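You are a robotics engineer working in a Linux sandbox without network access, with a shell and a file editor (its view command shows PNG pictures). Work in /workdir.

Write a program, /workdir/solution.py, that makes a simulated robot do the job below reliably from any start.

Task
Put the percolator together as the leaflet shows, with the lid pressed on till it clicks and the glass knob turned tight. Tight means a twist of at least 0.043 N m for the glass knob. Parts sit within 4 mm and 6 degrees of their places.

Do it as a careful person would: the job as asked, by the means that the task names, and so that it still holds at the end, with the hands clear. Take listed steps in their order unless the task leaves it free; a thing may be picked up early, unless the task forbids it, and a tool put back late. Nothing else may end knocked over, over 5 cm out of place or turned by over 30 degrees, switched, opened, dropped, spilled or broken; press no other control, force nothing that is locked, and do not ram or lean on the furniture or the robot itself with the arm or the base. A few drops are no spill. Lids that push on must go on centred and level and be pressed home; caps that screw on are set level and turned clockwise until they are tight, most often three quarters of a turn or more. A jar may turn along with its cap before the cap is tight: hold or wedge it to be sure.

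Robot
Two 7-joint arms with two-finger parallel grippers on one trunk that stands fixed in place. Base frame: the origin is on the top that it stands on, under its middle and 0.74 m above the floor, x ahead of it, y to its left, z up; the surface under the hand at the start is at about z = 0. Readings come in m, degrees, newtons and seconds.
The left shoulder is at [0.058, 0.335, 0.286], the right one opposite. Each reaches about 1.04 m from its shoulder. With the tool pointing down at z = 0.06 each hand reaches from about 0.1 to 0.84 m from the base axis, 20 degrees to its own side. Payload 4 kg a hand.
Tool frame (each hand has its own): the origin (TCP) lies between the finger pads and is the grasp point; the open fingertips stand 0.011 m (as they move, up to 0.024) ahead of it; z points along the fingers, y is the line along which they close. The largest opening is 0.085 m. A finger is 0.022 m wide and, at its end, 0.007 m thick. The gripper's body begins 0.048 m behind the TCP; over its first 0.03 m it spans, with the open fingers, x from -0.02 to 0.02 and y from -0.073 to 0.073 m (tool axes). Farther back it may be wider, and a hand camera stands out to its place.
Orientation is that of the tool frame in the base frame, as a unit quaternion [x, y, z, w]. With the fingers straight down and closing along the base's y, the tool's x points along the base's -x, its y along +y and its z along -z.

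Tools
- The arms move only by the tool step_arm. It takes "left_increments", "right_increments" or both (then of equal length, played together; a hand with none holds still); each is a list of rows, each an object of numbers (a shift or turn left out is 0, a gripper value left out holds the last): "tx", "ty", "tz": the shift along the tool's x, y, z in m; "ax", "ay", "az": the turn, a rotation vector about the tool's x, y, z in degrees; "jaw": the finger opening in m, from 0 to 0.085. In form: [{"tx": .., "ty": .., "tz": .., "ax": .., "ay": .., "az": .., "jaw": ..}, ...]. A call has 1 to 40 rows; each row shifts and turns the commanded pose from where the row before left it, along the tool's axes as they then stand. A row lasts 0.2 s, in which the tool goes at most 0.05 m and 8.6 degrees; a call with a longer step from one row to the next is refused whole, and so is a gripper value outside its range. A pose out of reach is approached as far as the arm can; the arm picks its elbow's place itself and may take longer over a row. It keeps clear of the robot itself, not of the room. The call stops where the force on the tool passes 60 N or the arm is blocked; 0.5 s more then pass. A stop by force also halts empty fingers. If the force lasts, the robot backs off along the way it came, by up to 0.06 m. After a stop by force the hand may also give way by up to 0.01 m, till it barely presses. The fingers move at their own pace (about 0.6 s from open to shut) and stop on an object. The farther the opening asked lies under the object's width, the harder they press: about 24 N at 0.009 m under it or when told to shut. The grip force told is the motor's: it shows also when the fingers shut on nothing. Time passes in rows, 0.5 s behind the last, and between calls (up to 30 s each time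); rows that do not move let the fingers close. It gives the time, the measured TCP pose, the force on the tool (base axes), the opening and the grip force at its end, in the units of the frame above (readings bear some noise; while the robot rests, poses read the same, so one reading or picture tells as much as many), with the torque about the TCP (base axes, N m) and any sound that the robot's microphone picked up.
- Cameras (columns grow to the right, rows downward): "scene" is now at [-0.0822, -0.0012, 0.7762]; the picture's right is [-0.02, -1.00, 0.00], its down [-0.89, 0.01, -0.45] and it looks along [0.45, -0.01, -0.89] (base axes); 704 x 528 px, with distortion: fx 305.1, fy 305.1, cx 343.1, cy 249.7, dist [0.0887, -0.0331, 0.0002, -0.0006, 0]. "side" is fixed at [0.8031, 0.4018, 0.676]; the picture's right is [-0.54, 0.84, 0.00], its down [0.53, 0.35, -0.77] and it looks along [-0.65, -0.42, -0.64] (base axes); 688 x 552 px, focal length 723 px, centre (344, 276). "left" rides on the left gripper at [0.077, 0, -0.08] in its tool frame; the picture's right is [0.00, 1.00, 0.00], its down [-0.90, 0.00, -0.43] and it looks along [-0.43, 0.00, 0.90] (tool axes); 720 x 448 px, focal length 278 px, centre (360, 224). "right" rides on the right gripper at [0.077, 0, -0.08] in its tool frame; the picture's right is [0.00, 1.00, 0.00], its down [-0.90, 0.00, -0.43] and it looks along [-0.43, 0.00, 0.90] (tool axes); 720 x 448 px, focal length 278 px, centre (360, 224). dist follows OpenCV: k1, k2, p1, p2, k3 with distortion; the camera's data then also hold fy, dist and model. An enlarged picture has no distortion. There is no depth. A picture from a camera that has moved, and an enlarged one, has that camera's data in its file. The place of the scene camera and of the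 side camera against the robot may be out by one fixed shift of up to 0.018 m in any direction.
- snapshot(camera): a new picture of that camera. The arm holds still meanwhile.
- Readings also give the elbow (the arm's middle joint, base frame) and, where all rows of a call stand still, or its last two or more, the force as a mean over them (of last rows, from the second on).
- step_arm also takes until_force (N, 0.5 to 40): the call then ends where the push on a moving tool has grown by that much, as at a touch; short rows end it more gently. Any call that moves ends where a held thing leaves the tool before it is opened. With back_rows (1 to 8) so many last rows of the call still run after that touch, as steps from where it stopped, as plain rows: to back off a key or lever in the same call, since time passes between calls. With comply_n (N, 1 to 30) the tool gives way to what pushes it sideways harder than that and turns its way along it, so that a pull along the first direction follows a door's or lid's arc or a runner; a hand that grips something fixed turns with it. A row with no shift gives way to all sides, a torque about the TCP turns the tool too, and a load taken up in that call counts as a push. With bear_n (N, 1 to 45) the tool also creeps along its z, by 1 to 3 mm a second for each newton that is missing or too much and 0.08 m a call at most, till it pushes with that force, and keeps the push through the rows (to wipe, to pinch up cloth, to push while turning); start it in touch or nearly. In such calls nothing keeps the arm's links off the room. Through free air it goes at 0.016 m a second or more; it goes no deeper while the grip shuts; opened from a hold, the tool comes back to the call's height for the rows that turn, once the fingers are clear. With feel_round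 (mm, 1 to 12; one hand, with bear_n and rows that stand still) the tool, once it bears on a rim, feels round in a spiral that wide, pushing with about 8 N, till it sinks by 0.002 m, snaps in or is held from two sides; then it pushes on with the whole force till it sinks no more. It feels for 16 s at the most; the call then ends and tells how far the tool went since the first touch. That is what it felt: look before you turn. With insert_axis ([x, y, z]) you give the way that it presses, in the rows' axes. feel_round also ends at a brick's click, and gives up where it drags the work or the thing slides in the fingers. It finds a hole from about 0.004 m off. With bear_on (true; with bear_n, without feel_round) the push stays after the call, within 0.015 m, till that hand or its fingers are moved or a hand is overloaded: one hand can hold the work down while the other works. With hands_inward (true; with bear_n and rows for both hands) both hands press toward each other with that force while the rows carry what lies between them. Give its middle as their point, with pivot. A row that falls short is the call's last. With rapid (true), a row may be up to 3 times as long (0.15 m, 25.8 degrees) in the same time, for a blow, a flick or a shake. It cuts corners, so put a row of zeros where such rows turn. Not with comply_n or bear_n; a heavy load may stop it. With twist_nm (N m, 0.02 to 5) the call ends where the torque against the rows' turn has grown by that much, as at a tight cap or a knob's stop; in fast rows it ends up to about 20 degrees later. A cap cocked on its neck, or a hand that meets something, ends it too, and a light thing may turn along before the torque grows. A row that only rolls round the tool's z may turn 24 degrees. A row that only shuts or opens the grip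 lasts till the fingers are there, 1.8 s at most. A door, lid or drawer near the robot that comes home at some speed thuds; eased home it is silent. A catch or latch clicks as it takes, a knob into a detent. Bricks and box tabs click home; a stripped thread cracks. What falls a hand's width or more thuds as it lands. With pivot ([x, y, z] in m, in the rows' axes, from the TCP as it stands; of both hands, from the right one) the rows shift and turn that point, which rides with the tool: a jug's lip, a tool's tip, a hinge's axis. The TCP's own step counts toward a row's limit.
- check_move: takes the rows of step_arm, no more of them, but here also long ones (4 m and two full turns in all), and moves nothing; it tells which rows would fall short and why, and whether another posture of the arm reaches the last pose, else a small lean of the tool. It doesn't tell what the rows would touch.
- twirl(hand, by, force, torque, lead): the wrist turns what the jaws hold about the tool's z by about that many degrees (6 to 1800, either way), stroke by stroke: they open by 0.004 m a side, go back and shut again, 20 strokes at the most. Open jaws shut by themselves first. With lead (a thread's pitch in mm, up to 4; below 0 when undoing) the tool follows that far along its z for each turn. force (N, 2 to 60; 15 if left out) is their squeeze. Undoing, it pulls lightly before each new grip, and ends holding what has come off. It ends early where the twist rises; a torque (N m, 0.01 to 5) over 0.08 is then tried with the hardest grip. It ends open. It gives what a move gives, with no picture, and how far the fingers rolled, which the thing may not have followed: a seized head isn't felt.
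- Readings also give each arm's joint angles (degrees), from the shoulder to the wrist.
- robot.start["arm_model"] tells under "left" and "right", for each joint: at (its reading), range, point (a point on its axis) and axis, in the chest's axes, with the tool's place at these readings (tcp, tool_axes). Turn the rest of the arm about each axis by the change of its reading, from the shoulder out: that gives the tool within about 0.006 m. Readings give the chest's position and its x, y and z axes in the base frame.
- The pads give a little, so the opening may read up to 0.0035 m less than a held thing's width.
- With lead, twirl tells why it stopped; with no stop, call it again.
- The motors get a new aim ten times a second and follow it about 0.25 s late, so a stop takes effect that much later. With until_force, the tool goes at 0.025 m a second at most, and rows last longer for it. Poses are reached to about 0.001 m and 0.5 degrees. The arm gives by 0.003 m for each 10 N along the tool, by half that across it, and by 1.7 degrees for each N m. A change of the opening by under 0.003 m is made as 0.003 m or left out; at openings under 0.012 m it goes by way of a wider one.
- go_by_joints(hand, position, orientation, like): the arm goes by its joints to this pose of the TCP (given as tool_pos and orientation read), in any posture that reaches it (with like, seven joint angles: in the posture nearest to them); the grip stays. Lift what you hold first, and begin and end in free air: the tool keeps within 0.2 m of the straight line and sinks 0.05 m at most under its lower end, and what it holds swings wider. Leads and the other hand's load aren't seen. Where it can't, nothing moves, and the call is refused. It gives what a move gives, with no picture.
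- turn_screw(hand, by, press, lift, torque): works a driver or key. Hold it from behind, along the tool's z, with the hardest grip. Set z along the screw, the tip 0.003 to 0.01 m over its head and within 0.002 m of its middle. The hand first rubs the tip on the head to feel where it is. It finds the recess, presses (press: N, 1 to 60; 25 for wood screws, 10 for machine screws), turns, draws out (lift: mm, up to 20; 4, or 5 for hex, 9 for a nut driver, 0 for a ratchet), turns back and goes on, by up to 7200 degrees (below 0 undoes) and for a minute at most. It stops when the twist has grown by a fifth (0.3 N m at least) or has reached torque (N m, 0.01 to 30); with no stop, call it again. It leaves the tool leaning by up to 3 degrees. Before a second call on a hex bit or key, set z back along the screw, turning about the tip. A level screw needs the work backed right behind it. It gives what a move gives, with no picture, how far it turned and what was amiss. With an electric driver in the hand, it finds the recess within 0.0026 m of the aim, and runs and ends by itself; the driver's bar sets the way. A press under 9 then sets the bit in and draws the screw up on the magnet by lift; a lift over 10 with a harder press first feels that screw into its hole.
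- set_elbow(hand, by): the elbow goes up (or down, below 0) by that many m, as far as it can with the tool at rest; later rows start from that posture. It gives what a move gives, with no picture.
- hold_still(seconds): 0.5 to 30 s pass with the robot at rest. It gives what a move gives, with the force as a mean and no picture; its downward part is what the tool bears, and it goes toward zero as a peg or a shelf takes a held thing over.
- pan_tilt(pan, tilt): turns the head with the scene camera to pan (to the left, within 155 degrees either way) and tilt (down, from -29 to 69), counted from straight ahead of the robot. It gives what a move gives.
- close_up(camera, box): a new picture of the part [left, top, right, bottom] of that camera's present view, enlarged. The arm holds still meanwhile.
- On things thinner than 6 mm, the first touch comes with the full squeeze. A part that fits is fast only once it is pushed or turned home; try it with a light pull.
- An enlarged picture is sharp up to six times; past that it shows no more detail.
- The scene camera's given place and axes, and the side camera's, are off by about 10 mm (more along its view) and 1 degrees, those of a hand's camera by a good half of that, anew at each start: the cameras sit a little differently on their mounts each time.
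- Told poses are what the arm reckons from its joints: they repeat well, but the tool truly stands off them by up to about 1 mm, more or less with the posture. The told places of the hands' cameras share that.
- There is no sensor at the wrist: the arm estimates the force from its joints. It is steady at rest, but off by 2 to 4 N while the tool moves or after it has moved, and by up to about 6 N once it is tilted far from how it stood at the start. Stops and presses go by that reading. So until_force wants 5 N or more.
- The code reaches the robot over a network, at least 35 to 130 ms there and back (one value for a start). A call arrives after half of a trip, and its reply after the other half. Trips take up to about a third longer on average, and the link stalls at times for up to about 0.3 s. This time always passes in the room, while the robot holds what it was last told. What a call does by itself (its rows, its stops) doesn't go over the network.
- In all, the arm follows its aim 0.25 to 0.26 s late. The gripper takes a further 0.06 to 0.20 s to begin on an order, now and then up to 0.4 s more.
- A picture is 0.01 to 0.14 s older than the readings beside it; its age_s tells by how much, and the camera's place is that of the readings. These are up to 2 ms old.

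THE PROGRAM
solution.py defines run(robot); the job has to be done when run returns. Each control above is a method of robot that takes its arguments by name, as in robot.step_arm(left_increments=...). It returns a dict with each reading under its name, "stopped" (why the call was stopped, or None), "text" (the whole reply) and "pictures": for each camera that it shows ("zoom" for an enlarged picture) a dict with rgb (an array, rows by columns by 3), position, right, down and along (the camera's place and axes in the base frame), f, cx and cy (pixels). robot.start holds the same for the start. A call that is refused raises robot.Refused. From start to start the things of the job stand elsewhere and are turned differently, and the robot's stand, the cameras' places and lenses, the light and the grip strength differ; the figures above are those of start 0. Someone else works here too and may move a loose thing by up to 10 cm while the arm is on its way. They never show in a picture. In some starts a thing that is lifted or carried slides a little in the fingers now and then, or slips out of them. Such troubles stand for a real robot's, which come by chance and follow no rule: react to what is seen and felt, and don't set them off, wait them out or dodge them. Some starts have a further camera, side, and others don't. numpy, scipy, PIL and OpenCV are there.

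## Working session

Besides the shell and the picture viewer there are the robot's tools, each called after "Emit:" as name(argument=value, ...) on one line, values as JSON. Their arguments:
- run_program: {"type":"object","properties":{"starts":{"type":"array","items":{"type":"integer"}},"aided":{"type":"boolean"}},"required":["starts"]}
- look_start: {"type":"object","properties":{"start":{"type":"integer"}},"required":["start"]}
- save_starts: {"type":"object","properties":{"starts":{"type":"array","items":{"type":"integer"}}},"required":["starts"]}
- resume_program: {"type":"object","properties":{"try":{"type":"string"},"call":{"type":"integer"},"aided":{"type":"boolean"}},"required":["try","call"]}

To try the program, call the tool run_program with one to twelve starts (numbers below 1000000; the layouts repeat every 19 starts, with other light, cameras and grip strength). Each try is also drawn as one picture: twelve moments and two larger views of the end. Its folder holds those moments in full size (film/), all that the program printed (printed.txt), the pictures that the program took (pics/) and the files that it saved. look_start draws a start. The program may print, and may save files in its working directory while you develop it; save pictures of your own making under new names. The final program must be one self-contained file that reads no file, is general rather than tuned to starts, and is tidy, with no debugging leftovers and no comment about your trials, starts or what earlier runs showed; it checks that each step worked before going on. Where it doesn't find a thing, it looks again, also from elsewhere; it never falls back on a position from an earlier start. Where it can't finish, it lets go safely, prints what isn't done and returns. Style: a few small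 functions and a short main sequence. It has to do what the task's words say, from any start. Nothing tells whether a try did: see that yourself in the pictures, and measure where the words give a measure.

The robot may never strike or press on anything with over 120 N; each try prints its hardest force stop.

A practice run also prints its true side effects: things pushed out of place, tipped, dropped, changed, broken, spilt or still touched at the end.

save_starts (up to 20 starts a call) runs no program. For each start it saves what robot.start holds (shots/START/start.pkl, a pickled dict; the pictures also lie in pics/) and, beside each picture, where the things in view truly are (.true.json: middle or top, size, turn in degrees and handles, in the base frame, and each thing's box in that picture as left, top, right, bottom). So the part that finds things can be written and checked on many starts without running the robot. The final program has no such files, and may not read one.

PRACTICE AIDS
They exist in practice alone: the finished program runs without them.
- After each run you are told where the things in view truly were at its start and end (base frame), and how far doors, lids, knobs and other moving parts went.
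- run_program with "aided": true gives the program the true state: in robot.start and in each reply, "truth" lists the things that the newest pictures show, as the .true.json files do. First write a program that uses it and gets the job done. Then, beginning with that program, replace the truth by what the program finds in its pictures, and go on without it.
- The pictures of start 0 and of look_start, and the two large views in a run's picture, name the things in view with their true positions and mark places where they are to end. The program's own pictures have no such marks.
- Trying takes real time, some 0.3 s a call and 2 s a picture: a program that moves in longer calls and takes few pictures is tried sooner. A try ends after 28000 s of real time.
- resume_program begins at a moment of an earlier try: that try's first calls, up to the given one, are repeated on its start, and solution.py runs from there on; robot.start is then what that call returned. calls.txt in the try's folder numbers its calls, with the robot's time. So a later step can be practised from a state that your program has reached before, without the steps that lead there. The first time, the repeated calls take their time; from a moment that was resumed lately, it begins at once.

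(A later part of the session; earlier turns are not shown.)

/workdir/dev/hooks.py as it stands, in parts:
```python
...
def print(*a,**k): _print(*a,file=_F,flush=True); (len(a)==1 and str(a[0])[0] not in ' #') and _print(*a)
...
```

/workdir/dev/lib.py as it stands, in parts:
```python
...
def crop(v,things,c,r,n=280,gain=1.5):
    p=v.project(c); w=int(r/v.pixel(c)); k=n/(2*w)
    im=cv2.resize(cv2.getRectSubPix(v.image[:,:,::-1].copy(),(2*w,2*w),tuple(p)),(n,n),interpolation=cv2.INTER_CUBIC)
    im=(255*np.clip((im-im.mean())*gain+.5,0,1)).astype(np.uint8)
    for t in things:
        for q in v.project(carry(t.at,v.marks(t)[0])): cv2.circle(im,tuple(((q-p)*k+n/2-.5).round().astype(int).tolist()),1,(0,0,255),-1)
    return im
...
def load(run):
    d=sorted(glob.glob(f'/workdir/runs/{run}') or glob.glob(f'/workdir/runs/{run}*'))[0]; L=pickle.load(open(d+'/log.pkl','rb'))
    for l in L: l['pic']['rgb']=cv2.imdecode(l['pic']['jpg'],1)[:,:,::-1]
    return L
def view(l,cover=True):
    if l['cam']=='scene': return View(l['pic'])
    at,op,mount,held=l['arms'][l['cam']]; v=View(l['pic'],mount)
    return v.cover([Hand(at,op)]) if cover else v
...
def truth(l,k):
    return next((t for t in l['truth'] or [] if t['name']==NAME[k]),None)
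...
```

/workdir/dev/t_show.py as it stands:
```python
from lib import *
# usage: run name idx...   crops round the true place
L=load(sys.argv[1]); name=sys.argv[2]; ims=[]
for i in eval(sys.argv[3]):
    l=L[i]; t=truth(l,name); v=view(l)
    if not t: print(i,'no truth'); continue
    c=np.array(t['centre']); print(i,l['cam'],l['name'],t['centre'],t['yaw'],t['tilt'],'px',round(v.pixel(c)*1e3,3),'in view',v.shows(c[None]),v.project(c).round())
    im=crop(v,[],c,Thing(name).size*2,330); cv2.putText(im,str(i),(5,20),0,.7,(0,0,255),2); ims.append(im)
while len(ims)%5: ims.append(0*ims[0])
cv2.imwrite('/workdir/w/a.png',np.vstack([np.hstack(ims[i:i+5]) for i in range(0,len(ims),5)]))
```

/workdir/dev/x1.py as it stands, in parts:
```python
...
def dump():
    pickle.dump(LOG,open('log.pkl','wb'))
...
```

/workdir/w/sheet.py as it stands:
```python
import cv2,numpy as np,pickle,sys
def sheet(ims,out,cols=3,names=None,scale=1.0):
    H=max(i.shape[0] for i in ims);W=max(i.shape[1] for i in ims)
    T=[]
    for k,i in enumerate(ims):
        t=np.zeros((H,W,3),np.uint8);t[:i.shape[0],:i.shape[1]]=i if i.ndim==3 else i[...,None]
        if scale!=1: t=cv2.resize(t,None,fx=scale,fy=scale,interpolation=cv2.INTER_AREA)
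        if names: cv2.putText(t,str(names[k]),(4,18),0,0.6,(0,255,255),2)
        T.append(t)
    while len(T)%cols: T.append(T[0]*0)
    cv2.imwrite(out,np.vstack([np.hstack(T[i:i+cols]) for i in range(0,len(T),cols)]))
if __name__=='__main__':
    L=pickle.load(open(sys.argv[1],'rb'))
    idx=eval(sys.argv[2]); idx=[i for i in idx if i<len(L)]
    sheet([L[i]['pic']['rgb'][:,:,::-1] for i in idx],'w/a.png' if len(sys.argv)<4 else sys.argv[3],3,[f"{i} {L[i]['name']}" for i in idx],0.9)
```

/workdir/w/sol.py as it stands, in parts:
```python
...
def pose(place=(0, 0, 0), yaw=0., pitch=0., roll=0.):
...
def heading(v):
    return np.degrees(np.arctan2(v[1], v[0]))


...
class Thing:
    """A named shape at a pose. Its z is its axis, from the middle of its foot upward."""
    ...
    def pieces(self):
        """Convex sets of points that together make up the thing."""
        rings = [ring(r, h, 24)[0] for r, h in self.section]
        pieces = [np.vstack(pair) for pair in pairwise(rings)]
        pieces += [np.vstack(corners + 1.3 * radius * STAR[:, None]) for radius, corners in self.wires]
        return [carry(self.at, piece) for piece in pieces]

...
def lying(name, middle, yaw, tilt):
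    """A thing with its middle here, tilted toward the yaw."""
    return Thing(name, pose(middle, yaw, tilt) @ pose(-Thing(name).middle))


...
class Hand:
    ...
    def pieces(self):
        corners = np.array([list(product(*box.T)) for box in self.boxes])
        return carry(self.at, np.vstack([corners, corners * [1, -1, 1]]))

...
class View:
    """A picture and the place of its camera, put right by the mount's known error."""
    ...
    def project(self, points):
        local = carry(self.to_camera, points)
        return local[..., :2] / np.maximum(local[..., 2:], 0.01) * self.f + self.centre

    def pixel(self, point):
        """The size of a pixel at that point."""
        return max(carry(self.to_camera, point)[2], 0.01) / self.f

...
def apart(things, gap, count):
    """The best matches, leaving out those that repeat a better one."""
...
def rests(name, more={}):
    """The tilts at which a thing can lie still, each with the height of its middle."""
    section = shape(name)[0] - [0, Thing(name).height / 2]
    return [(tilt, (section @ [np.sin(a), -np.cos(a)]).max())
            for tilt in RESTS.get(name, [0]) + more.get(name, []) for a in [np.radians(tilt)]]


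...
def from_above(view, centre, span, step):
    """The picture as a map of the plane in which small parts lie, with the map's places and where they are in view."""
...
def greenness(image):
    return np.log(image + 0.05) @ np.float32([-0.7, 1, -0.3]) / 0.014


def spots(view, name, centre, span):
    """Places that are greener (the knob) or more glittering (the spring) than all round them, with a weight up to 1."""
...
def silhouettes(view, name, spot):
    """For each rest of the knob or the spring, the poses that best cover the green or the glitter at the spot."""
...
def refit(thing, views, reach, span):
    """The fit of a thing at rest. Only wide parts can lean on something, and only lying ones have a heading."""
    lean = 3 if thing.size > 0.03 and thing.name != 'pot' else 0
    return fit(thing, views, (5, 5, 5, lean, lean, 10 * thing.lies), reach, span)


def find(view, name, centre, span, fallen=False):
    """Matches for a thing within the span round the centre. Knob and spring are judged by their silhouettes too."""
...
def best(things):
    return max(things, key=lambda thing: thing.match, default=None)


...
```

```bash
cd /workdir; grep -v "^      " runs/029_start108/dev.txt | cut -c1-200 | awk '/put_in \(.lid/{f=1} f' | head -64; echo ......; grep -v "^      " runs/029_start139/dev.txt | cut -c1-200 | awk '/put_in \(.lid/{f=1} f' | head -90
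```

```text
## put_in ('lid',) call 201 t 330 pic 73
 choose[72] right grasp [-10.0, -1.0, -0.0] goal [293.0, -41.0, 165.0] [30.0, 0.0, -0.0] into pot band 0
 inspect[74] lid m0.92 [374.2, -376.5, 5.7] t6.9 err[-0.4, -0.4, -0.4] tt7
 choose[74] right grasp [-5.0, -6.0, 3.0] goal [293.0, -41.0, 165.0] [30.0, 0.0, -0.0] into pot band 0
 grip[75] lid m0.94 [374.4, -376.7, 6.4] t7.1 err[-0.2, -0.6, 0.3] tt7 w 0.0296 off [0.1, -0.4, 0.1]
   [216] NOTE ['heard: thud', 'stopped in row 5 (right hand): the held thing left the tool; the commanded pose is now the']
the lid left the fingers
   [217] NOTE ['stopped in row 1 (right hand): the held thing left the tool; the commanded pose is now the']
## put_in ('lid',) call 219 t 353 pic 76
 choose[75] right grasp [-15.0, -0.0, -0.0] goal [293.0, -41.0, 165.0] [30.0, 0.0, -0.0] into pot band 0
 inspect[77] lid m0.68 [375.9, -376.8, 6.0] t6.9 err[-0.7, -0.7, -0.1] tt7
 choose[77] right grasp [-4.0, -6.0, 3.0] goal [293.0, -41.0, 165.0] [30.0, 0.0, -0.0] into pot band 0
 grip[78] lid m0.93 [376.0, -377.1, 6.3] t6.9 err[-0.6, -1.0, 0.2] tt7 w 0.0296 off [-0.1, -0.8, 1.0]
 check_grip[80] shift [-0.8, 1.5, -0.3] turn 0.2 lid m0.82 [231.8, -78.0, 175.9] t0.2 err[-0.2, -1.1, 0.9] tt0
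 sight[80] [293.6, -41.6, 146.0] rel pot [0.0, -0.0] m0.96 err[0.4, -0.5, -0.5] tt0
   [236] NOTE ['stopped in row 2 (right hand): the held thing left the tool; the commanded pose is now the']
the lid left the fingers
## put_in ('lid',) call 238 t 385 pic 81
 in_place[83] ok rel [1.2, 0.7, 5.0] ev [0.66, 0.46] lid m0.63 [296.8, -38.2, 127.0] t2.4 err[-0.4, -1.8, 1.0] tt8
## press_lid () call 243 t 393 pic 84
 in_place[86] ok rel [0.9, 0.7, 4.6] ev [0.67, 0.47] lid m0.68 [296.5, -38.4, 126.6] t2.7 err[-0.8, -2.0, 0.6] tt8
 grip[86] lid m0.00 [296.2, -39.0, 122.0] t0.0 err[-0.8, -2.0, -4.0] tt8 w 0.0304 off [-0.6, 1.0, 2.0]
the lid does not click
## press_lid () call 262 t 428 pic 87
 in_place[89] ok rel [1.7, 0.8, 4.1] ev [0.64, 0.49] lid m0.68 [296.2, -36.9, 126.1] t3.3 err[-0.2, -1.6, 1.1] tt8
 grip[89] lid m0.00 [295.8, -37.6, 122.0] t0.0 err[-0.2, -1.6, -3.0] tt8 w 0.0304 off [-0.4, 0.4, 1.4]
the lid does not click
## press_lid () call 281 t 462 pic 90
 in_place[92] ok rel [1.7, 0.8, 4.2] ev [0.64, 0.56] lid m0.69 [296.2, -34.9, 126.2] t3.0 err[-0.2, -1.5, 1.2] tt7
 grip[92] lid m0.00 [295.8, -35.5, 122.0] t0.0 err[-0.2, -1.5, -3.0] tt7 w 0.0304 off [0.1, 0.5, 1.3]
the lid does not click
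## press_lid () call 300 t 495 pic 93
 in_place[95] ok rel [1.4, 0.4, 4.1] ev [0.64, 0.53] lid m0.68 [296.5, -34.2, 126.1] t2.9 err[0.1, -1.8, 1.1] tt7
 grip[95] lid m0.00 [296.1, -34.8, 122.0] t0.0 err[0.1, -1.8, -3.0] tt7 w 0.0304 off [-0.1, 0.0, 1.1]
the lid does not click
   [320] UNWIND right [-55.5, -1.9, -29.8, 96.5, -0.8, 85.1, 25.8] [-27.3, -2.4, -2.9, 97.2, -0.1, 85.1, 24.3]
## press_lid () call 320 t 531 pic 96
 in_place[98] ok rel [1.7, 0.9, 4.4] ev [0.66, 0.57] lid m0.70 [297.0, -33.2, 126.4] t2.8 err[-0.3, -1.8, 1.4] tt7
 grip[98] lid m0.00 [296.7, -33.8, 122.0] t0.0 err[-0.3, -1.8, -3.0] tt7 w 0.0304 off [0.3, 0.4, 1.4]
the lid does not click
## press_lid () call 339 t 566 pic 99
 in_place[101] ok rel [1.4, 0.8, 3.3] ev [0.6, 0.55] lid m0.67 [297.1, -33.3, 125.3] t2.6 err[-0.2, -1.8, 0.3] tt7
 grip[101] lid m0.00 [296.8, -33.8, 122.0] t0.0 err[-0.2, -1.8, -3.0] tt7 w 0.0304 off [-0.5, -0.2, 1.2]
the lid does not click
## press_lid () call 358 t 601 pic 102
 in_place[104] ok rel [1.4, 0.6, 3.6] ev [0.66, 0.5] lid m0.68 [297.1, -33.6, 125.6] t3.0 err[-0.3, -2.2, 0.6] tt7
 grip[104] lid m0.00 [296.7, -34.2, 122.0] t0.0 err[-0.3, -2.2, -3.0] tt7 w 0.0304 off [0.3, 0.6, 1.2]
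the lid does not click
## press_lid () call 377 t 636 pic 105
 in_place[107] ok rel [1.6, 0.7, 4.0] ev [0.66, 0.55] lid m0.69 [298.0, -33.2, 126.1] t3.0 err[-0.5, -1.8, 1.0] tt7
 grip[107] lid m0.00 [297.5, -33.8, 122.0] t0.0 err[-0.5, -1.8, -3.0] tt7 w 0.0304 off [-0.6, 0.3, 1.0]
the lid does not click
   [397] UNWIND right [-56.7, -1.7, -30.4, 96.5, -1.4, 85.1, 26.2] [-27.6, -2.4, -3.0, 97.2, -0.3, 85.1, 24.5]
## press_lid () call 397 t 674 pic 108
 in_place[110] ok rel [1.6, 0.9, 3.7] ev [0.65, 0.51] lid m0.67 [298.1, -31.9, 125.8] t3.0 err[-0.4, -1.5, 0.7] tt7
 grip[110] lid m0.00 [297.6, -32.5, 122.0] t0.0 err[-0.4, -1.5, -3.0] tt7 w 0.0304 off [-0.7, 0.1, 1.2]
the lid does not click
## press_lid () call 416 t 707 pic 111
 in_place[113] ok rel [1.6, 0.9, 4.2] ev [0.62, 0.57] lid m0.69 [298.0, -31.7, 126.2] t2.9 err[-0.4, -1.2, 1.2] tt7
 grip[113] lid m0.00 [297.6, -32.2, 122.0] t0.0 err[-0.4, -1.2, -3.0] tt7 w 0.0304 off [-0.3, 1.2, 1.2]
the lid does not click
## press_lid () call 435 t 740 pic 114
 in_place[116] ok rel [1.7, 0.9, 3.9] ev [0.67, 0.46] lid m0.66 [296.7, -31.5, 126.0] t3.1 err[0.2, -2.0, 0.9] tt7
 grip[116] lid m0.00 [296.2, -32.0, 122.0] t0.0 err[0.2, -2.0, -3.0] tt7 w 0.0304 off [0.4, 0.2, 1.2]
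......
## put_in ('lid',) call 203 t 352 pic 73
 choose[72] right grasp [-2.0, 33.0, -0.0] goal [527.0, 20.0, 166.0] [30.0, 30.0, -0.0] into pot band 0
 inspect[74] lid m0.88 [852.6, -68.8, 7.3] t0.6 err[-0.4, -0.7, -0.7] tt0
 choose[74] right grasp [14.0, 30.0, -1.0] goal [527.0, 20.0, 166.0] [30.0, 30.0, -0.0] into pot band 0
 grip[75] lid m0.86 [852.3, -68.6, 8.8] t0.9 err[-0.7, -0.4, 0.8] tt0 w 0.0305 off [-0.9, -0.3, -1.9]
 check_grip[77] shift [0.7, -0.5, 0.1] turn 0.4 lid m0.81 [472.9, -11.0, 170.2] t0.6 err[-1.1, -0.1, 0.2] tt1
 sight[77] [534.0, 23.4, 146.0] rel pot [-0.0, -0.0] m0.89 err[-1.0, -1.6, -0.5] tt0
 lower[77] off [0.4, 0.8, 3.1] foot 123.1 F [-1.1, -0.2, 3.6]
   [225] NOTE ['heard: snap']
 in_place[80] ok rel [1.0, 0.1, 1.7] ev [0.89, 0.88] lid m0.88 [534.7, 23.8, 123.7] t0.2 err[-0.3, -0.2, 1.7] tt0
## press_lid () call 232 t 389 pic 81
 in_place[83] ok rel [0.4, -0.0, 1.3] ev [0.88, 0.88] lid m0.88 [534.7, 23.7, 123.3] t0.2 err[-0.3, -0.3, 1.3] tt0
 grip[83] lid m0.00 [534.7, 23.7, 122.0] t0.0 err[-0.3, -0.3, 0.0] tt0 w 0.03 off [-0.1, 0.3, 0.4]
## put_in ('knob',) call 247 t 413 pic 84
 choose[83] right grasp [75.0, 50.0, -0.0] goal [605.0, -208.0, 27.0] [-60.0, -40.0, 0.0] righted band 0
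 inspect[85] knob m0.53 [708.1, 156.4, 2.9] t0.0 err[2.1, -4.6, 0.5] tt122
 choose[85] left grasp [-75.0, -0.0, -0.0] goal [534.0, 24.0, 179.0] [-30.0, 0.0, -0.0] into pot band 0
 inspect[87] knob m0.66 [696.8, 170.2, 26.0] t122.0 err[-0.0, -0.3, -0.2] tt122
 choose[87] NONE
 choose[87] left grasp [-46.0, 8.0, 0.0] goal [594.0, -196.0, 27.0] [-30.0, 40.0, -0.0] righted band 0
 choose[87] left grasp [-46.0, 8.0, 0.0] goal [594.0, -196.0, 27.0] [-30.0, 40.0, -0.0] righted band 0
 inspect[89] knob m0.71 [697.1, 170.9, 25.1] t122.0 err[-0.2, -0.0, -1.2] tt122
 choose[89] left grasp [-49.0, 8.0, 0.0] goal [594.0, -196.0, 27.0] [-30.0, 40.0, 0.0] righted band 0
 grip[90] knob m0.60 [697.0, 170.7, 26.7] t122.0 err[-0.2, -0.2, 0.4] tt122 w 0.0328 off [0.4, -0.3, 0.5]
   [275] NOTE ['stopped in row 8 (left hand): the force on the tool changed by as much as was asked; the c']
 lower[90] off [-0.8, 0.5, 8.2] foot 15.9 F [0.4, -0.6, -0.9]
 choose[90] right grasp [-30.0, -30.0, 0.0] goal [588.0, -200.0, 24.0] [0.0, 60.0, -0.0] righted band 0
 inspect[92] knob m0.62 [600.9, -199.1, 4.1] t0.0 err[-0.1, -1.1, 2.7] tt92
 choose[92] right grasp [15.0, -0.0, 0.0] goal [534.0, 24.0, 179.0] [30.0, 0.0, -0.0] into pot band 0
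 grip[93] knob m0.37 [600.7, -198.9, 2.8] t0.0 err[-0.3, -0.9, 1.4] tt92 w 0.0367 off [0.1, 0.3, -0.4]
 check_grip[95] shift [0.0, 0.0, 0.0] turn 0.0 knob m0.37 [491.3, -1.4, 175.0] t0.1 err[0.4, -1.4, 2.6] tt92
 sight[95] [534.6, 24.5, 150.0] rel pot [-0.0, -0.0] m0.86 err[-0.6, -1.3, -0.5] tt0
   [300] NOTE ['stopped in row 3 (right hand): the force on the tool changed by as much as was asked; the ']
 lower[95] off [-0.1, 0.3, 8.3] foot 150.3 F [-1.6, 1.3, 2.8]
 check_grip[97] shift [2.0, -1.6, 2.5] turn 1.4 knob m0.30 [492.0, 1.5, 172.8] t1.7 err[1.2, 0.9, -0.6] tt92
 sight[97] [535.1, 24.8, 150.0] rel pot [-0.0, -0.0] m0.88 err[-0.1, -1.0, -0.5] tt0
   [309] NOTE ['stopped in row 3 (right hand): the force on the tool changed by as much as was asked; the ']
 lower[97] off [0.6, 0.7, 6.6] foot 148.5 F [-1.0, -0.1, 1.6]
 check_grip[99] shift [-0.3, -0.4, -0.6] turn 0.1 knob m0.32 [492.4, 0.1, 175.5] t0.4 err[0.3, 1.2, 0.1] tt91
 sight[99] [534.8, 24.7, 150.0] rel pot [-0.0, -0.0] m0.86 err[-0.5, -1.2, -0.5] tt0
   [318] NOTE ['stopped in row 3 (right hand): the force on the tool changed by as much as was asked; the ']
 lower[99] off [0.8, 1.9, 6.6] foot 148.6 F [0.0, 2.5, 2.4]
 check_grip[101] shift [-0.3, -0.1, -1.4] turn 0.8 knob m0.33 [490.9, -0.3, 176.4] t0.9 err[1.1, 1.8, 1.0] tt92
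 sight[101] [534.7, 24.7, 150.0] rel pot [-0.0, -0.0] m0.86 err[-0.5, -1.2, -0.5] tt0
   [327] NOTE ['stopped in row 3 (right hand): the force on the tool changed by as much as was asked; the ']
 lower[101] off [0.1, 2.0, 7.8] foot 149.8 F [-1.0, 0.2, 1.4]
 check_grip[103] shift [-0.1, -0.1, -0.1] turn 0.5 knob m0.34 [491.8, -0.7, 174.5] t0.4 err[0.7, 2.2, 1.1] tt92
 sight[103] [534.8, 24.7, 150.0] rel pot [-0.0, -0.0] m0.85 err[-0.5, -1.1, -0.5] tt0
   [336] NOTE ['stopped in row 3 (right hand): the force on the tool changed by as much as was asked; the ']
 lower[103] off [1.0, 0.7, 7.4] foot 149.4 F [0.7, 0.9, 2.2]
 check_grip[105] shift [-0.5, 0.0, 1.1] turn 0.4 knob m0.34 [491.0, -0.2, 173.7] t0.7 err[0.2, 1.7, 0.3] tt92
 sight[105] [534.7, 24.7, 150.0] rel pot [-0.0, -0.0] m0.86 err[-0.5, -1.2, -0.5] tt0
   [345] NOTE ['stopped in row 3 (right hand): the force on the tool changed by as much as was asked; the ']
 lower[105] off [-0.1, 0.1, 7.6] foot 149.6 F [-1.7, -0.5, 0.9]
 check_grip[107] shift [0.5, 0.3, -0.4] turn 0.2 knob m0.34 [492.3, 0.3, 175.9] t0.2 err[0.3, 2.3, 0.5] tt92
 sight[107] [534.8, 24.7, 150.0] rel pot [-0.0, -0.0] m0.84 err[-0.4, -1.2, -0.5] tt0
   [354] NOTE ['stopped in row 3 (right hand): the force on the tool changed by as much as was asked; the ']
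 lower[107] off [0.1, 0.6, 9.1] foot 151.1 F [-0.2, 1.0, 1.0]
the knob does not go in
   [358] NOTE ['stopped in row 8 (right hand): the force on the tool changed by as much as was asked; the ']
 lower[107] off [0.3, -0.8, 7.2] foot 1.3 F [-0.6, 0.8, 2.0]
## put_in ('knob',) call 362 t 594 pic 108
 choose[107] right grasp [-34.0, -1.0, -1.0] goal [535.0, 25.0, 179.0] [90.0, 0.0, -0.0] into pot band 0
 inspect[109] knob m0.62 [598.6, -199.4, 3.1] t0.0 err[-1.4, -0.4, 1.7] tt92
 choose[109] right grasp [-30.0, -0.0, -0.0] goal [535.0, 25.0, 179.0] [90.0, 0.0, -0.0] into pot band 0
 grip[110] knob m0.42 [601.0, -199.7, 3.7] t0.0 err[1.0, -0.7, 2.3] tt92 w 0.0333 off [-0.6, -0.3, 0.2]
   [374] NOTE ['heard: thud', 'stopped in row 5 (right hand): the held thing left the tool; the commanded pose is now the']
the knob left the fingers
## put_in ('knob',) call 376 t 616 pic 111
 choose[110] right grasp [15.0, -0.0, 0.0] goal [535.0, 25.0, 179.0] [30.0, 0.0, -0.0] into pot band 0
 inspect[112] knob m0.69 [591.8, -199.6, 26.4] t122.0 err[-1.3, -1.1, -0.9] tt123
 choose[112] right grasp [-35.0, -22.0, 0.0] goal [599.0, -199.0, 30.0] [-30.0, 10.0, -0.0] righted band 0
 grip[113] knob m0.62 [592.4, -199.0, 27.5] t122.0 err[-0.7, -0.5, 0.3] tt123 w 0.0328 off [-0.1, 0.4, -0.3]
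   [392] NOTE ['stopped in row 8 (right hand): the force on the tool changed by as much as was asked; the ']
 lower[113] off [-0.3, 0.5, 8.7] foot 17.6 F [-0.1, 0.1, 3.1]
 choose[113] right grasp [-30.0, -30.0, 0.0] goal [588.0, -200.0, 24.0] [0.0, 60.0, -0.0] righted band 0
 inspect[115] knob m0.61 [600.0, -200.3, 2.5] t0.0 err[0.0, -0.3, 2.1] tt92
 choose[115] right grasp [15.0, -0.0, 0.0] goal [535.0, 25.0, 179.0] [30.0, 0.0, -0.0] into pot band 0
 grip[116] knob m0.41 [598.7, -199.5, -2.0] t0.0 err[-1.3, 0.5, -2.4] tt92 w 0.0364 off [0.2, -0.1, -0.3]
 check_grip[118] shift [0.0, 0.0, 0.0] turn 0.0 knob m0.41 [491.4, -0.7, 175.2] t0.1 err[-0.6, -0.8, -3.2] tt92
 sight[118] [534.9, 24.4, 150.0] rel pot [-0.0, -0.0] m0.86 err[-0.4, -1.4, -0.5] tt0
 lower[118] off [-0.5, 0.1, 4.1] foot 146.1 F [-2.7, 0.2, 8.1]
 in_place[121] NO rel [0.4, 0.5, 4.3] ev [0.37, 0.23] knob m0.31 [534.8, 24.9, 148.3] t0.3 err[0.9, -0.1, -0.1] tt90
the knob is not seen in its place
## put_in ('knob',) call 426 t 709 pic 122
 in_place[124] NO rel [0.4, 0.2, 4.2] ev [0.39, 0.28] knob m0.32 [534.8, 24.8, 148.2] t0.5 err[0.8, -0.1, -0.2] tt90
the knob is nowhere to be seen
## put_in ('knob',) call 488 t 803 pic 164
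 in_place[166] NO rel [-0.6, 0.5, 2.7] ev [0.41, 0.24] knob m0.30 [533.6, 24.6, 146.7] t1.6 err[-0.2, -0.0, -1.7] tt90
the knob is nowhere to be seen
```

```bash
cd /workdir/dev; export OMP_NUM_THREADS=1 OPENBLAS_NUM_THREADS=1; python3 t_show.py 029_start139 knob "[85,92,93,109,110,115,116,120,121,95]" >/dev/null; cat > t_x.py <<'E'
from lib import *
L=load('029_start139')
for i in (85,92,93,109,110,115,116):
    l=L[i]; v=view(l); c=np.array(truth(l,'knob')['centre'])
    print(i,truth(l,'knob')['tilt'],[(round(t.tilt),round(heading(t.axis)),round(float(t.match),2)) for t in sorted(find(v,'knob',c,0.015,True),key=lambda t:-t.match)[:5]])
E
python3 t_x.py; for n in stem spring basket filter spreader lid knob; do echo $n $(grep -h "grip\[.*\] $n .* w " ../runs/02[3-9]*/dev.txt | grep -v check_ | sed 's/.* w \([0-9.]*\) .*/\1/' | sort -n | awk '{printf "%.0f\n",$1*2000}' | uniq -c | awk '{printf "%s:%s ",$2/2,$1}'); done
```

```text
85 122 [(0, 0, 0.52), (122, 119, 0.51), (122, -57, 0.5), (180, 0, 0.42), (90, -60, 0.41)]
92 92 [(90, -30, 0.66), (0, 0, 0.62), (180, 0, 0.61), (122, -30, 0.57), (122, 158, 0.55)]
93 92 [(0, 0, 0.57), (122, 162, 0.52), (180, 0, 0.49), (122, 52, 0.46), (90, 1, 0.45)]
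109 92 [(0, 0, 0.62), (180, 0, 0.61), (90, -118, 0.56), (122, -27, 0.54), (90, -20, 0.54)]
110 92 [(0, 0, 0.62), (180, 0, 0.55), (122, 140, 0.49), (90, -51, 0.46), (90, 61, 0.43)]
115 92 [(0, 0, 0.61), (122, -30, 0.59), (180, 0, 0.56), (122, 151, 0.56), (90, -120, 0.54)]
116 92 [(0, 0, 0.57), (90, -22, 0.54), (180, 0, 0.5), (122, 50, 0.45), (90, -89, 0.42)]
stem 8.5:25 9:49
spring 14:21 14.5:29 15:21 18:1
basket 13:6 13.5:44 14:8 84:1 85:1
filter 20.5:2 21:7 21.5:12 22:30
spreader 17:5 17.5:28 18:16
lid 29.5:16 30:29 30.5:67
knob 32.5:13 33:68 33.5:117 34:6 36.5:2
```

View /workdir/w/a.png

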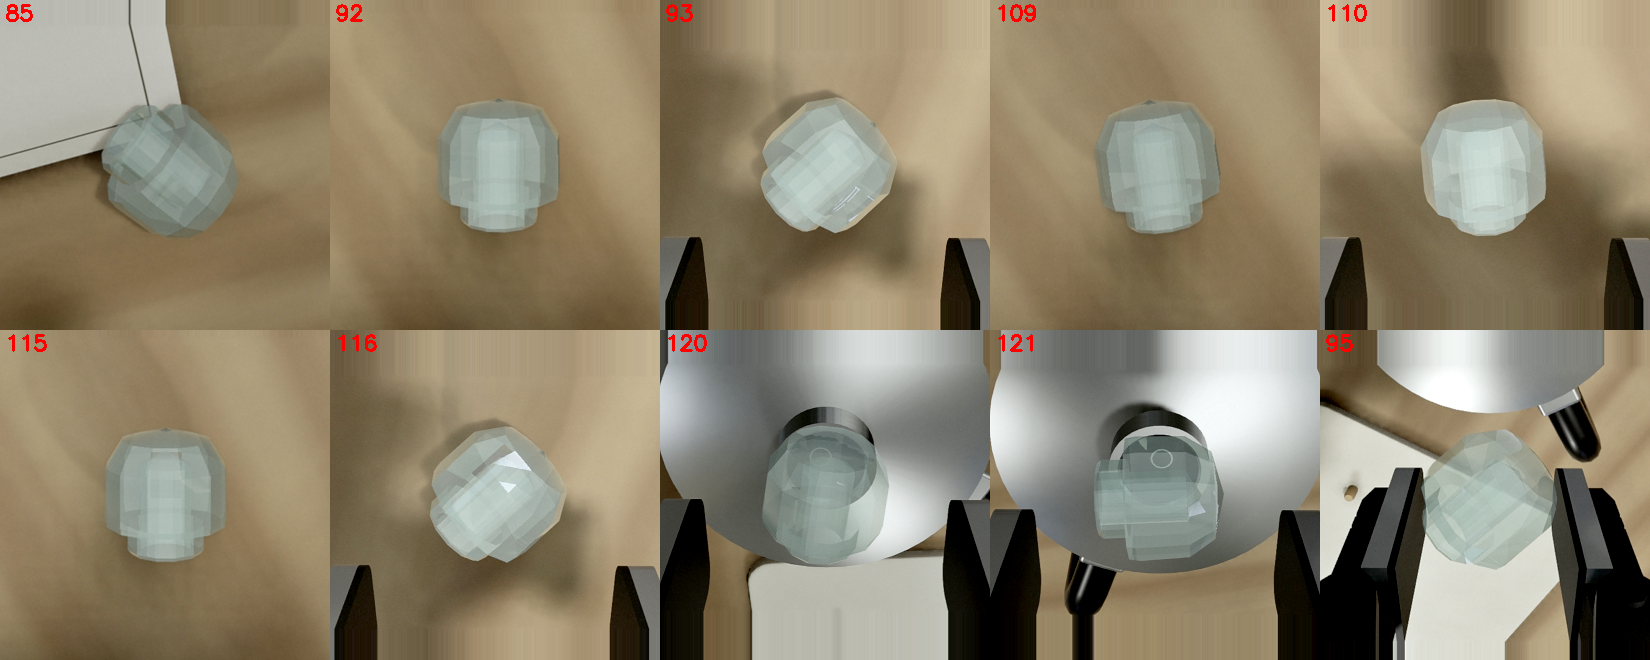

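```bash
cd /workdir/dev; export OMP_NUM_THREADS=1 OPENBLAS_NUM_THREADS=1; cat > mk_knob.py <<'E'
from lib import *
D=[]
for d in sorted(glob.glob('/workdir/runs/02[2-9]_*')):
    try: L=pickle.load(open(d+'/log.pkl','rb'))
    except Exception: continue
    for i,l in enumerate(L):
        if l['cam']=='scene' or not l.get('truth') or 'arms' not in l: continue
        t=truth(l,'knob')
        if not t or t['centre'][2]>0.04 or l['arms'][l['cam']][3]: continue
        l['pic']['rgb']=np.zeros((448,720,3),np.uint8)[:8,:8]; v=View(l['pic'],l['arms'][l['cam']][2]); del l['pic']['rgb']
        c=np.array(t['centre']); p=v.project(c); px=v.pixel(c)
        if px<0.00045 and norm(p-[360,224])*px<0.02:
            D.append(dict(l,run=d.split('/')[-1],i=i,true=t,kind='hover' if l['arms'][l['cam']][0][2,3]>0.15 else 'close'))
pickle.dump(D,open('/workdir/w/knob2.pkl','wb'))
from collections import Counter
print(len(D),Counter((d['kind'],round(d['true']['tilt']/30)*30) for d in D)); print(D[0]['true'])
E
python3 mk_knob.py
```

```text
224 Counter({('hover', 0): 60, ('close', 0): 52, ('hover', 90): 40, ('hover', 180): 27, ('close', 90): 17, ('hover', 120): 15, ('close', 120): 7, ('close', 180): 6})
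{'name': 'glass knob', 'centre': [0.178, -0.333, 0.024], 'size': [0.034, 0.034, 0.031], 'yaw': -97.0, 'tilt': 0, 'foot_top_z': [0.008, 0.039]}
```

```bash
cd /workdir/dev; export OMP_NUM_THREADS=1 OPENBLAS_NUM_THREADS=1; cat > t_x.py <<'E'
from lib import *
D=pickle.load(open('/workdir/w/knob2.pkl','rb')); ims=[]; seen_=set()
for d in D:
    key=(d['run'],round(d['true']['tilt']/30))
    if d['kind']!='hover' or key in seen_ or (d['true']['tilt']<10 and len(seen_)%3): seen_.add(key); continue
    seen_.add(key); d['pic']['rgb']=cv2.imdecode(d['pic']['jpg'],1)[:,:,::-1]; v=view(d); c=np.array(d['true']['centre'])
    top,_,shown=from_above(v,c,0.032,0.0005); g=greenness(top); g=(g-np.median(g))
    a=(255*np.clip(top[...,::-1],0,1)**1.5).astype(np.uint8); b=cv2.applyColorMap(np.uint8(np.clip(128+g/np.percentile(g,95)*100,0,255)),cv2.COLORMAP_JET)
    im=np.vstack([a,b]); cv2.putText(im,f"{d['true']['tilt']} {np.percentile(g,95):.1f}",(2,12),0,.45,(0,0,255),1); ims.append(im)
ims=ims[:39]
while len(ims)%13: ims.append(0*ims[0])
cv2.imwrite('/workdir/w/a.png',np.vstack([np.hstack(ims[i:i+13]) for i in range(0,len(ims),13)]))
E
python3 t_x.py
```

```text
(no output)
```

View /workdir/w/a.png

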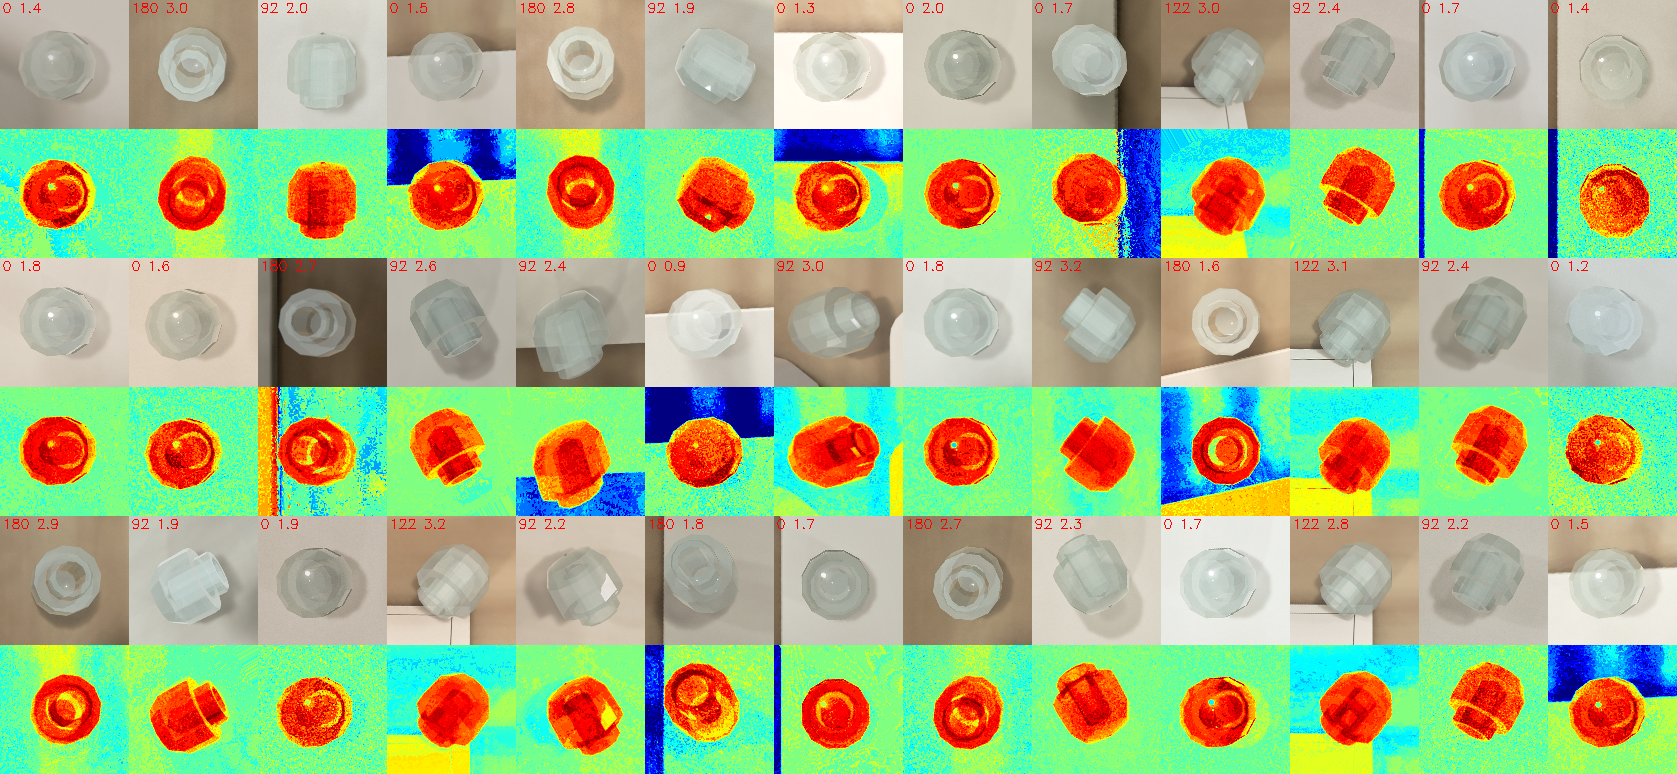

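```bash
cd /workdir/dev; export OMP_NUM_THREADS=1 OPENBLAS_NUM_THREADS=1; cat > t_k.py <<'E'
from lib import *
from multiprocessing import Pool
D=pickle.load(open('/workdir/w/knob2.pkl','rb'))
def sil(view,name,spot,hp,n=20,squash=0):
    step = Thing(name).size / n
    top, _, shown = from_above(view, spot, 2*n * step, step)
    cue = greenness(top)
    cue = cv2.GaussianBlur(np.where(shown, cue, np.median(cue)), (0, 0), 0.8)
    m=int(1.4*n)
    if hp: cue=cue-cv2.GaussianBlur(cue,(0,0),hp*n)
    if squash: cue=np.tanh(cue/(squash*cue.std()))
    def covering(thing):
        mask = np.zeros((2*m+1,2*m+1), np.float32)
        for piece in thing.pieces():
            shadow = view.eye + (piece - view.eye) * (spot[2] - view.eye[2]) / (piece[:, 2:] - view.eye[2])
            cv2.fillConvexPoly(mask, cv2.convexHull(np.int32(((shadow - spot)[:, :2] / step + m) * 16)), 1, shift=4)
        if hp: mask=cv2.GaussianBlur(mask,(0,0),0.8)-cv2.GaussianBlur(mask,(0,0),hp*n)
        _, match, _, (x, y) = cv2.minMaxLoc(cv2.matchTemplate(cue, mask, cv2.TM_CCOEFF_NORMED))
        return Thing(name, pose(((x - 2*n+m) * step, (y - 2*n+m) * step, 0)) @ thing.at, match)
    for tilt, height in rests(name):
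        yaws = range(0, 360, 10) if 1 < tilt < 179 else [0]
        yield from apart([covering(lying(name, (*spot[:2], 0.004 + height), yaw, tilt)) for yaw in yaws], 0.03, 2)
def one(k):
    d=dict(D[k]); d['pic']=dict(d['pic'],rgb=cv2.imdecode(d['pic']['jpg'],1)[:,:,::-1]); v=view(d); c=np.array(d['true']['centre'])
    sp=spots(v,'knob',c,0.015); out={}
    if not sp: return None
    spot=sp[0][1]
    for key in eval(sys.argv[1]):
        out[key]=[(round(r.tilt),heading(t.axis),r.match,t.match,norm(t.middle[:2]-c[:2]),heading(r.axis)) for r in sil(v,'knob',spot,*key) for t in [refit(r,[v],r.size/30,r.size/8)]]
    return out
if __name__=='__main__':
    ks=[k for k,d in enumerate(D) if d['kind']=='hover' and (d['true']['tilt']>10 or k%2==0)]
    with Pool(2) as p: R=dict(zip(ks,p.map(one,ks)))
    pickle.dump(R,open('/workdir/w/knobR.pkl','wb'))
    for key in eval(sys.argv[1]):
        for a,b in ((1,0),(1,.5),(1,.25),(1,1),(0,1)):
            m=[]
            for k,r in R.items():
                if not r: continue
                tt=D[k]['true']['tilt']; s=np.array([(abs(x[0]-tt)<15,a*np.log(max(x[2],.01))+b*np.log(max(x[3],.01))) for x in r[key]])
                if s[:,0].any(): m.append(s[s[:,0]==1,1].max()-s[s[:,0]==0,1].max())
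            m=np.array(m); print(key,a,b,'wrong',(m<0).sum(),'of',len(m),np.percentile(m,[0,5,25,50]).round(3))
E
time python3 t_k.py "[(0,20),(0.15,20),(0.15,30),(0.08,30,1)]"
```

```text
(0, 20) 1 0 wrong 97 of 120 [-0.048 -0.017 -0.008 -0.004]
(0, 20) 1 0.5 wrong 5 of 120 [-0.333  0.026  0.153  0.181]
(0, 20) 1 0.25 wrong 5 of 120 [-0.169  0.01   0.074  0.092]
(0, 20) 1 1 wrong 5 of 120 [-0.661  0.066  0.306  0.37 ]
(0, 20) 0 1 wrong 5 of 120 [-0.656  0.081  0.301  0.371]
(0.15, 20) 1 0 wrong 80 of 120 [-0.173 -0.104 -0.04  -0.017]
(0.15, 20) 1 0.5 wrong 6 of 120 [-0.234  0.03   0.143  0.194]
(0.15, 20) 1 0.25 wrong 10 of 120 [-0.176 -0.038  0.048  0.091]
(0.15, 20) 1 1 wrong 5 of 120 [-0.405  0.135  0.313  0.378]
(0.15, 20) 0 1 wrong 4 of 120 [-0.343  0.153  0.317  0.376]
(0.15, 30) 1 0 wrong 70 of 120 [-0.136 -0.066 -0.019 -0.004]
(0.15, 30) 1 0.5 wrong 3 of 120 [-0.25   0.118  0.165  0.197]
(0.15, 30) 1 0.25 wrong 4 of 120 [-0.193  0.04   0.078  0.1  ]
(0.15, 30) 1 1 wrong 1 of 120 [-0.364  0.23   0.329  0.376]
(0.15, 30) 0 1 wrong 1 of 120 [-0.228  0.173  0.31   0.372]
(0.08, 30, 1) 1 0 wrong 60 of 120 [-0.208 -0.075 -0.034 -0.002]
(0.08, 30, 1) 1 0.5 wrong 3 of 120 [-0.268  0.095  0.165  0.199]
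(0.08, 30, 1) 1 0.25 wrong 4 of 120 [-0.225  0.032  0.074  0.108]
(0.08, 30, 1) 1 1 wrong 3 of 120 [-0.354  0.21   0.336  0.386]
(0.08, 30, 1) 0 1 wrong 1 of 120 [-0.173  0.173  0.315  0.372]
real	1m9.526s
user	2m15.972s
sys	0m0.998s
```

```bash
cd /workdir/dev; export OMP_NUM_THREADS=1 OPENBLAS_NUM_THREADS=1; cat > t_x.py <<'E'
from lib import *
L=load('029_start139'); ims=[]
for i in (85,92,109,115,93):
    l=L[i]; v=view(l); c=np.array(truth(l,'knob')['centre']); tt=122 if i==85 else 90; h=dict(rests('knob'))[tt]
    R=[refit(lying('knob',(*c[:2],0.002+h),y,tt),[v],0.0008,0.003) for y in range(-80,21,10)]
    print(i,[(round(heading(t.axis)),round(float(t.match),2),round(t.middle[2]*1e3)) for t in R])
    t=best(R); ims.append(crop(v,[t],t.middle,0.026,400,2)); 
    sp=spots(v,'knob',c,0.015)[0][1]; print('   sil',[(round(r.tilt),round(heading(r.axis)),round(r.match,3)) for r in silhouettes(v,'knob',sp)])
    if i in (92,115,93): ims.append(crop(v,[],t.middle,0.026,400,2))
cv2.imwrite('/workdir/w/a.png',np.vstack([np.hstack(ims[i:i+4]) for i in range(0,len(ims),4)]))
E
python3 t_x.py
```

```text
85 [(-80, 0.21, 22), (-69, 0.17, 20), (-59, 0.29, 22), (-49, 0.55, 17), (-42, 0.4, 18), (-32, 0.31, 19), (-19, 0.26, 19), (-11, 0.25, 20), (0, 0.22, 21), (9, 0.26, 22), (19, 0.26, 20)]
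   sil [(0, 0, 0.87), (90, 120, 0.874), (90, -60, 0.869), (90, -170, 0.851), (122, 120, 0.873), (122, -60, 0.868), (122, 40, 0.832), (180, 0, 0.872)]
92 [(-80, 0.2, 19), (-70, 0.18, 18), (-60, 0.2, 20), (-49, 0.19, 18), (-38, 0.29, 15), (-30, 0.54, 16), (-23, 0.35, 18), (-11, 0.19, 17), (0, 0.2, 16), (10, 0.17, 18), (20, 0.16, 19)]
   sil [(0, 0, 0.92), (90, -130, 0.916), (90, 70, 0.915), (90, -30, 0.904), (122, -30, 0.907), (122, 160, 0.902), (122, -110, 0.88), (180, 0, 0.928)]
109 [(-79, 0.21, 20), (-71, 0.21, 17), (-61, 0.19, 17), (-49, 0.2, 16), (-41, 0.2, 14), (-28, 0.43, 15), (-23, 0.39, 17), (-11, 0.19, 17), (-1, 0.18, 18), (11, 0.16, 20), (18, 0.17, 17)]
   sil [(0, 0, 0.917), (90, 70, 0.911), (90, -120, 0.907), (90, -20, 0.904), (122, -30, 0.893), (122, 160, 0.888), (122, 70, 0.869), (180, 0, 0.921)]
115 [(-80, 0.2, 16), (-70, 0.21, 17), (-59, 0.22, 17), (-51, 0.23, 19), (-39, 0.3, 17), (-30, 0.52, 14), (-22, 0.35, 13), (-11, 0.21, 19), (-2, 0.18, 18), (10, 0.19, 19), (20, 0.18, 17)]
   sil [(0, 0, 0.916), (90, -120, 0.912), (90, 70, 0.91), (90, -20, 0.902), (122, -30, 0.904), (122, 150, 0.895), (122, -130, 0.872), (180, 0, 0.925)]
93 [(-80, 0.2, 16), (-70, 0.23, 19), (-60, 0.23, 20), (-50, 0.2, 20), (-39, 0.37, 16), (-31, 0.57, 17), (-24, 0.45, 15), (-8, 0.25, 20), (1, 0.29, 18), (10, 0.25, 18), (21, 0.22, 18)]
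   sil [(0, 0, 0.875), (90, 100, 0.895), (90, -80, 0.873), (90, 0, 0.851), (122, -40, 0.874), (122, 50, 0.868), (122, 160, 0.866), (180, 0, 0.886)]
```

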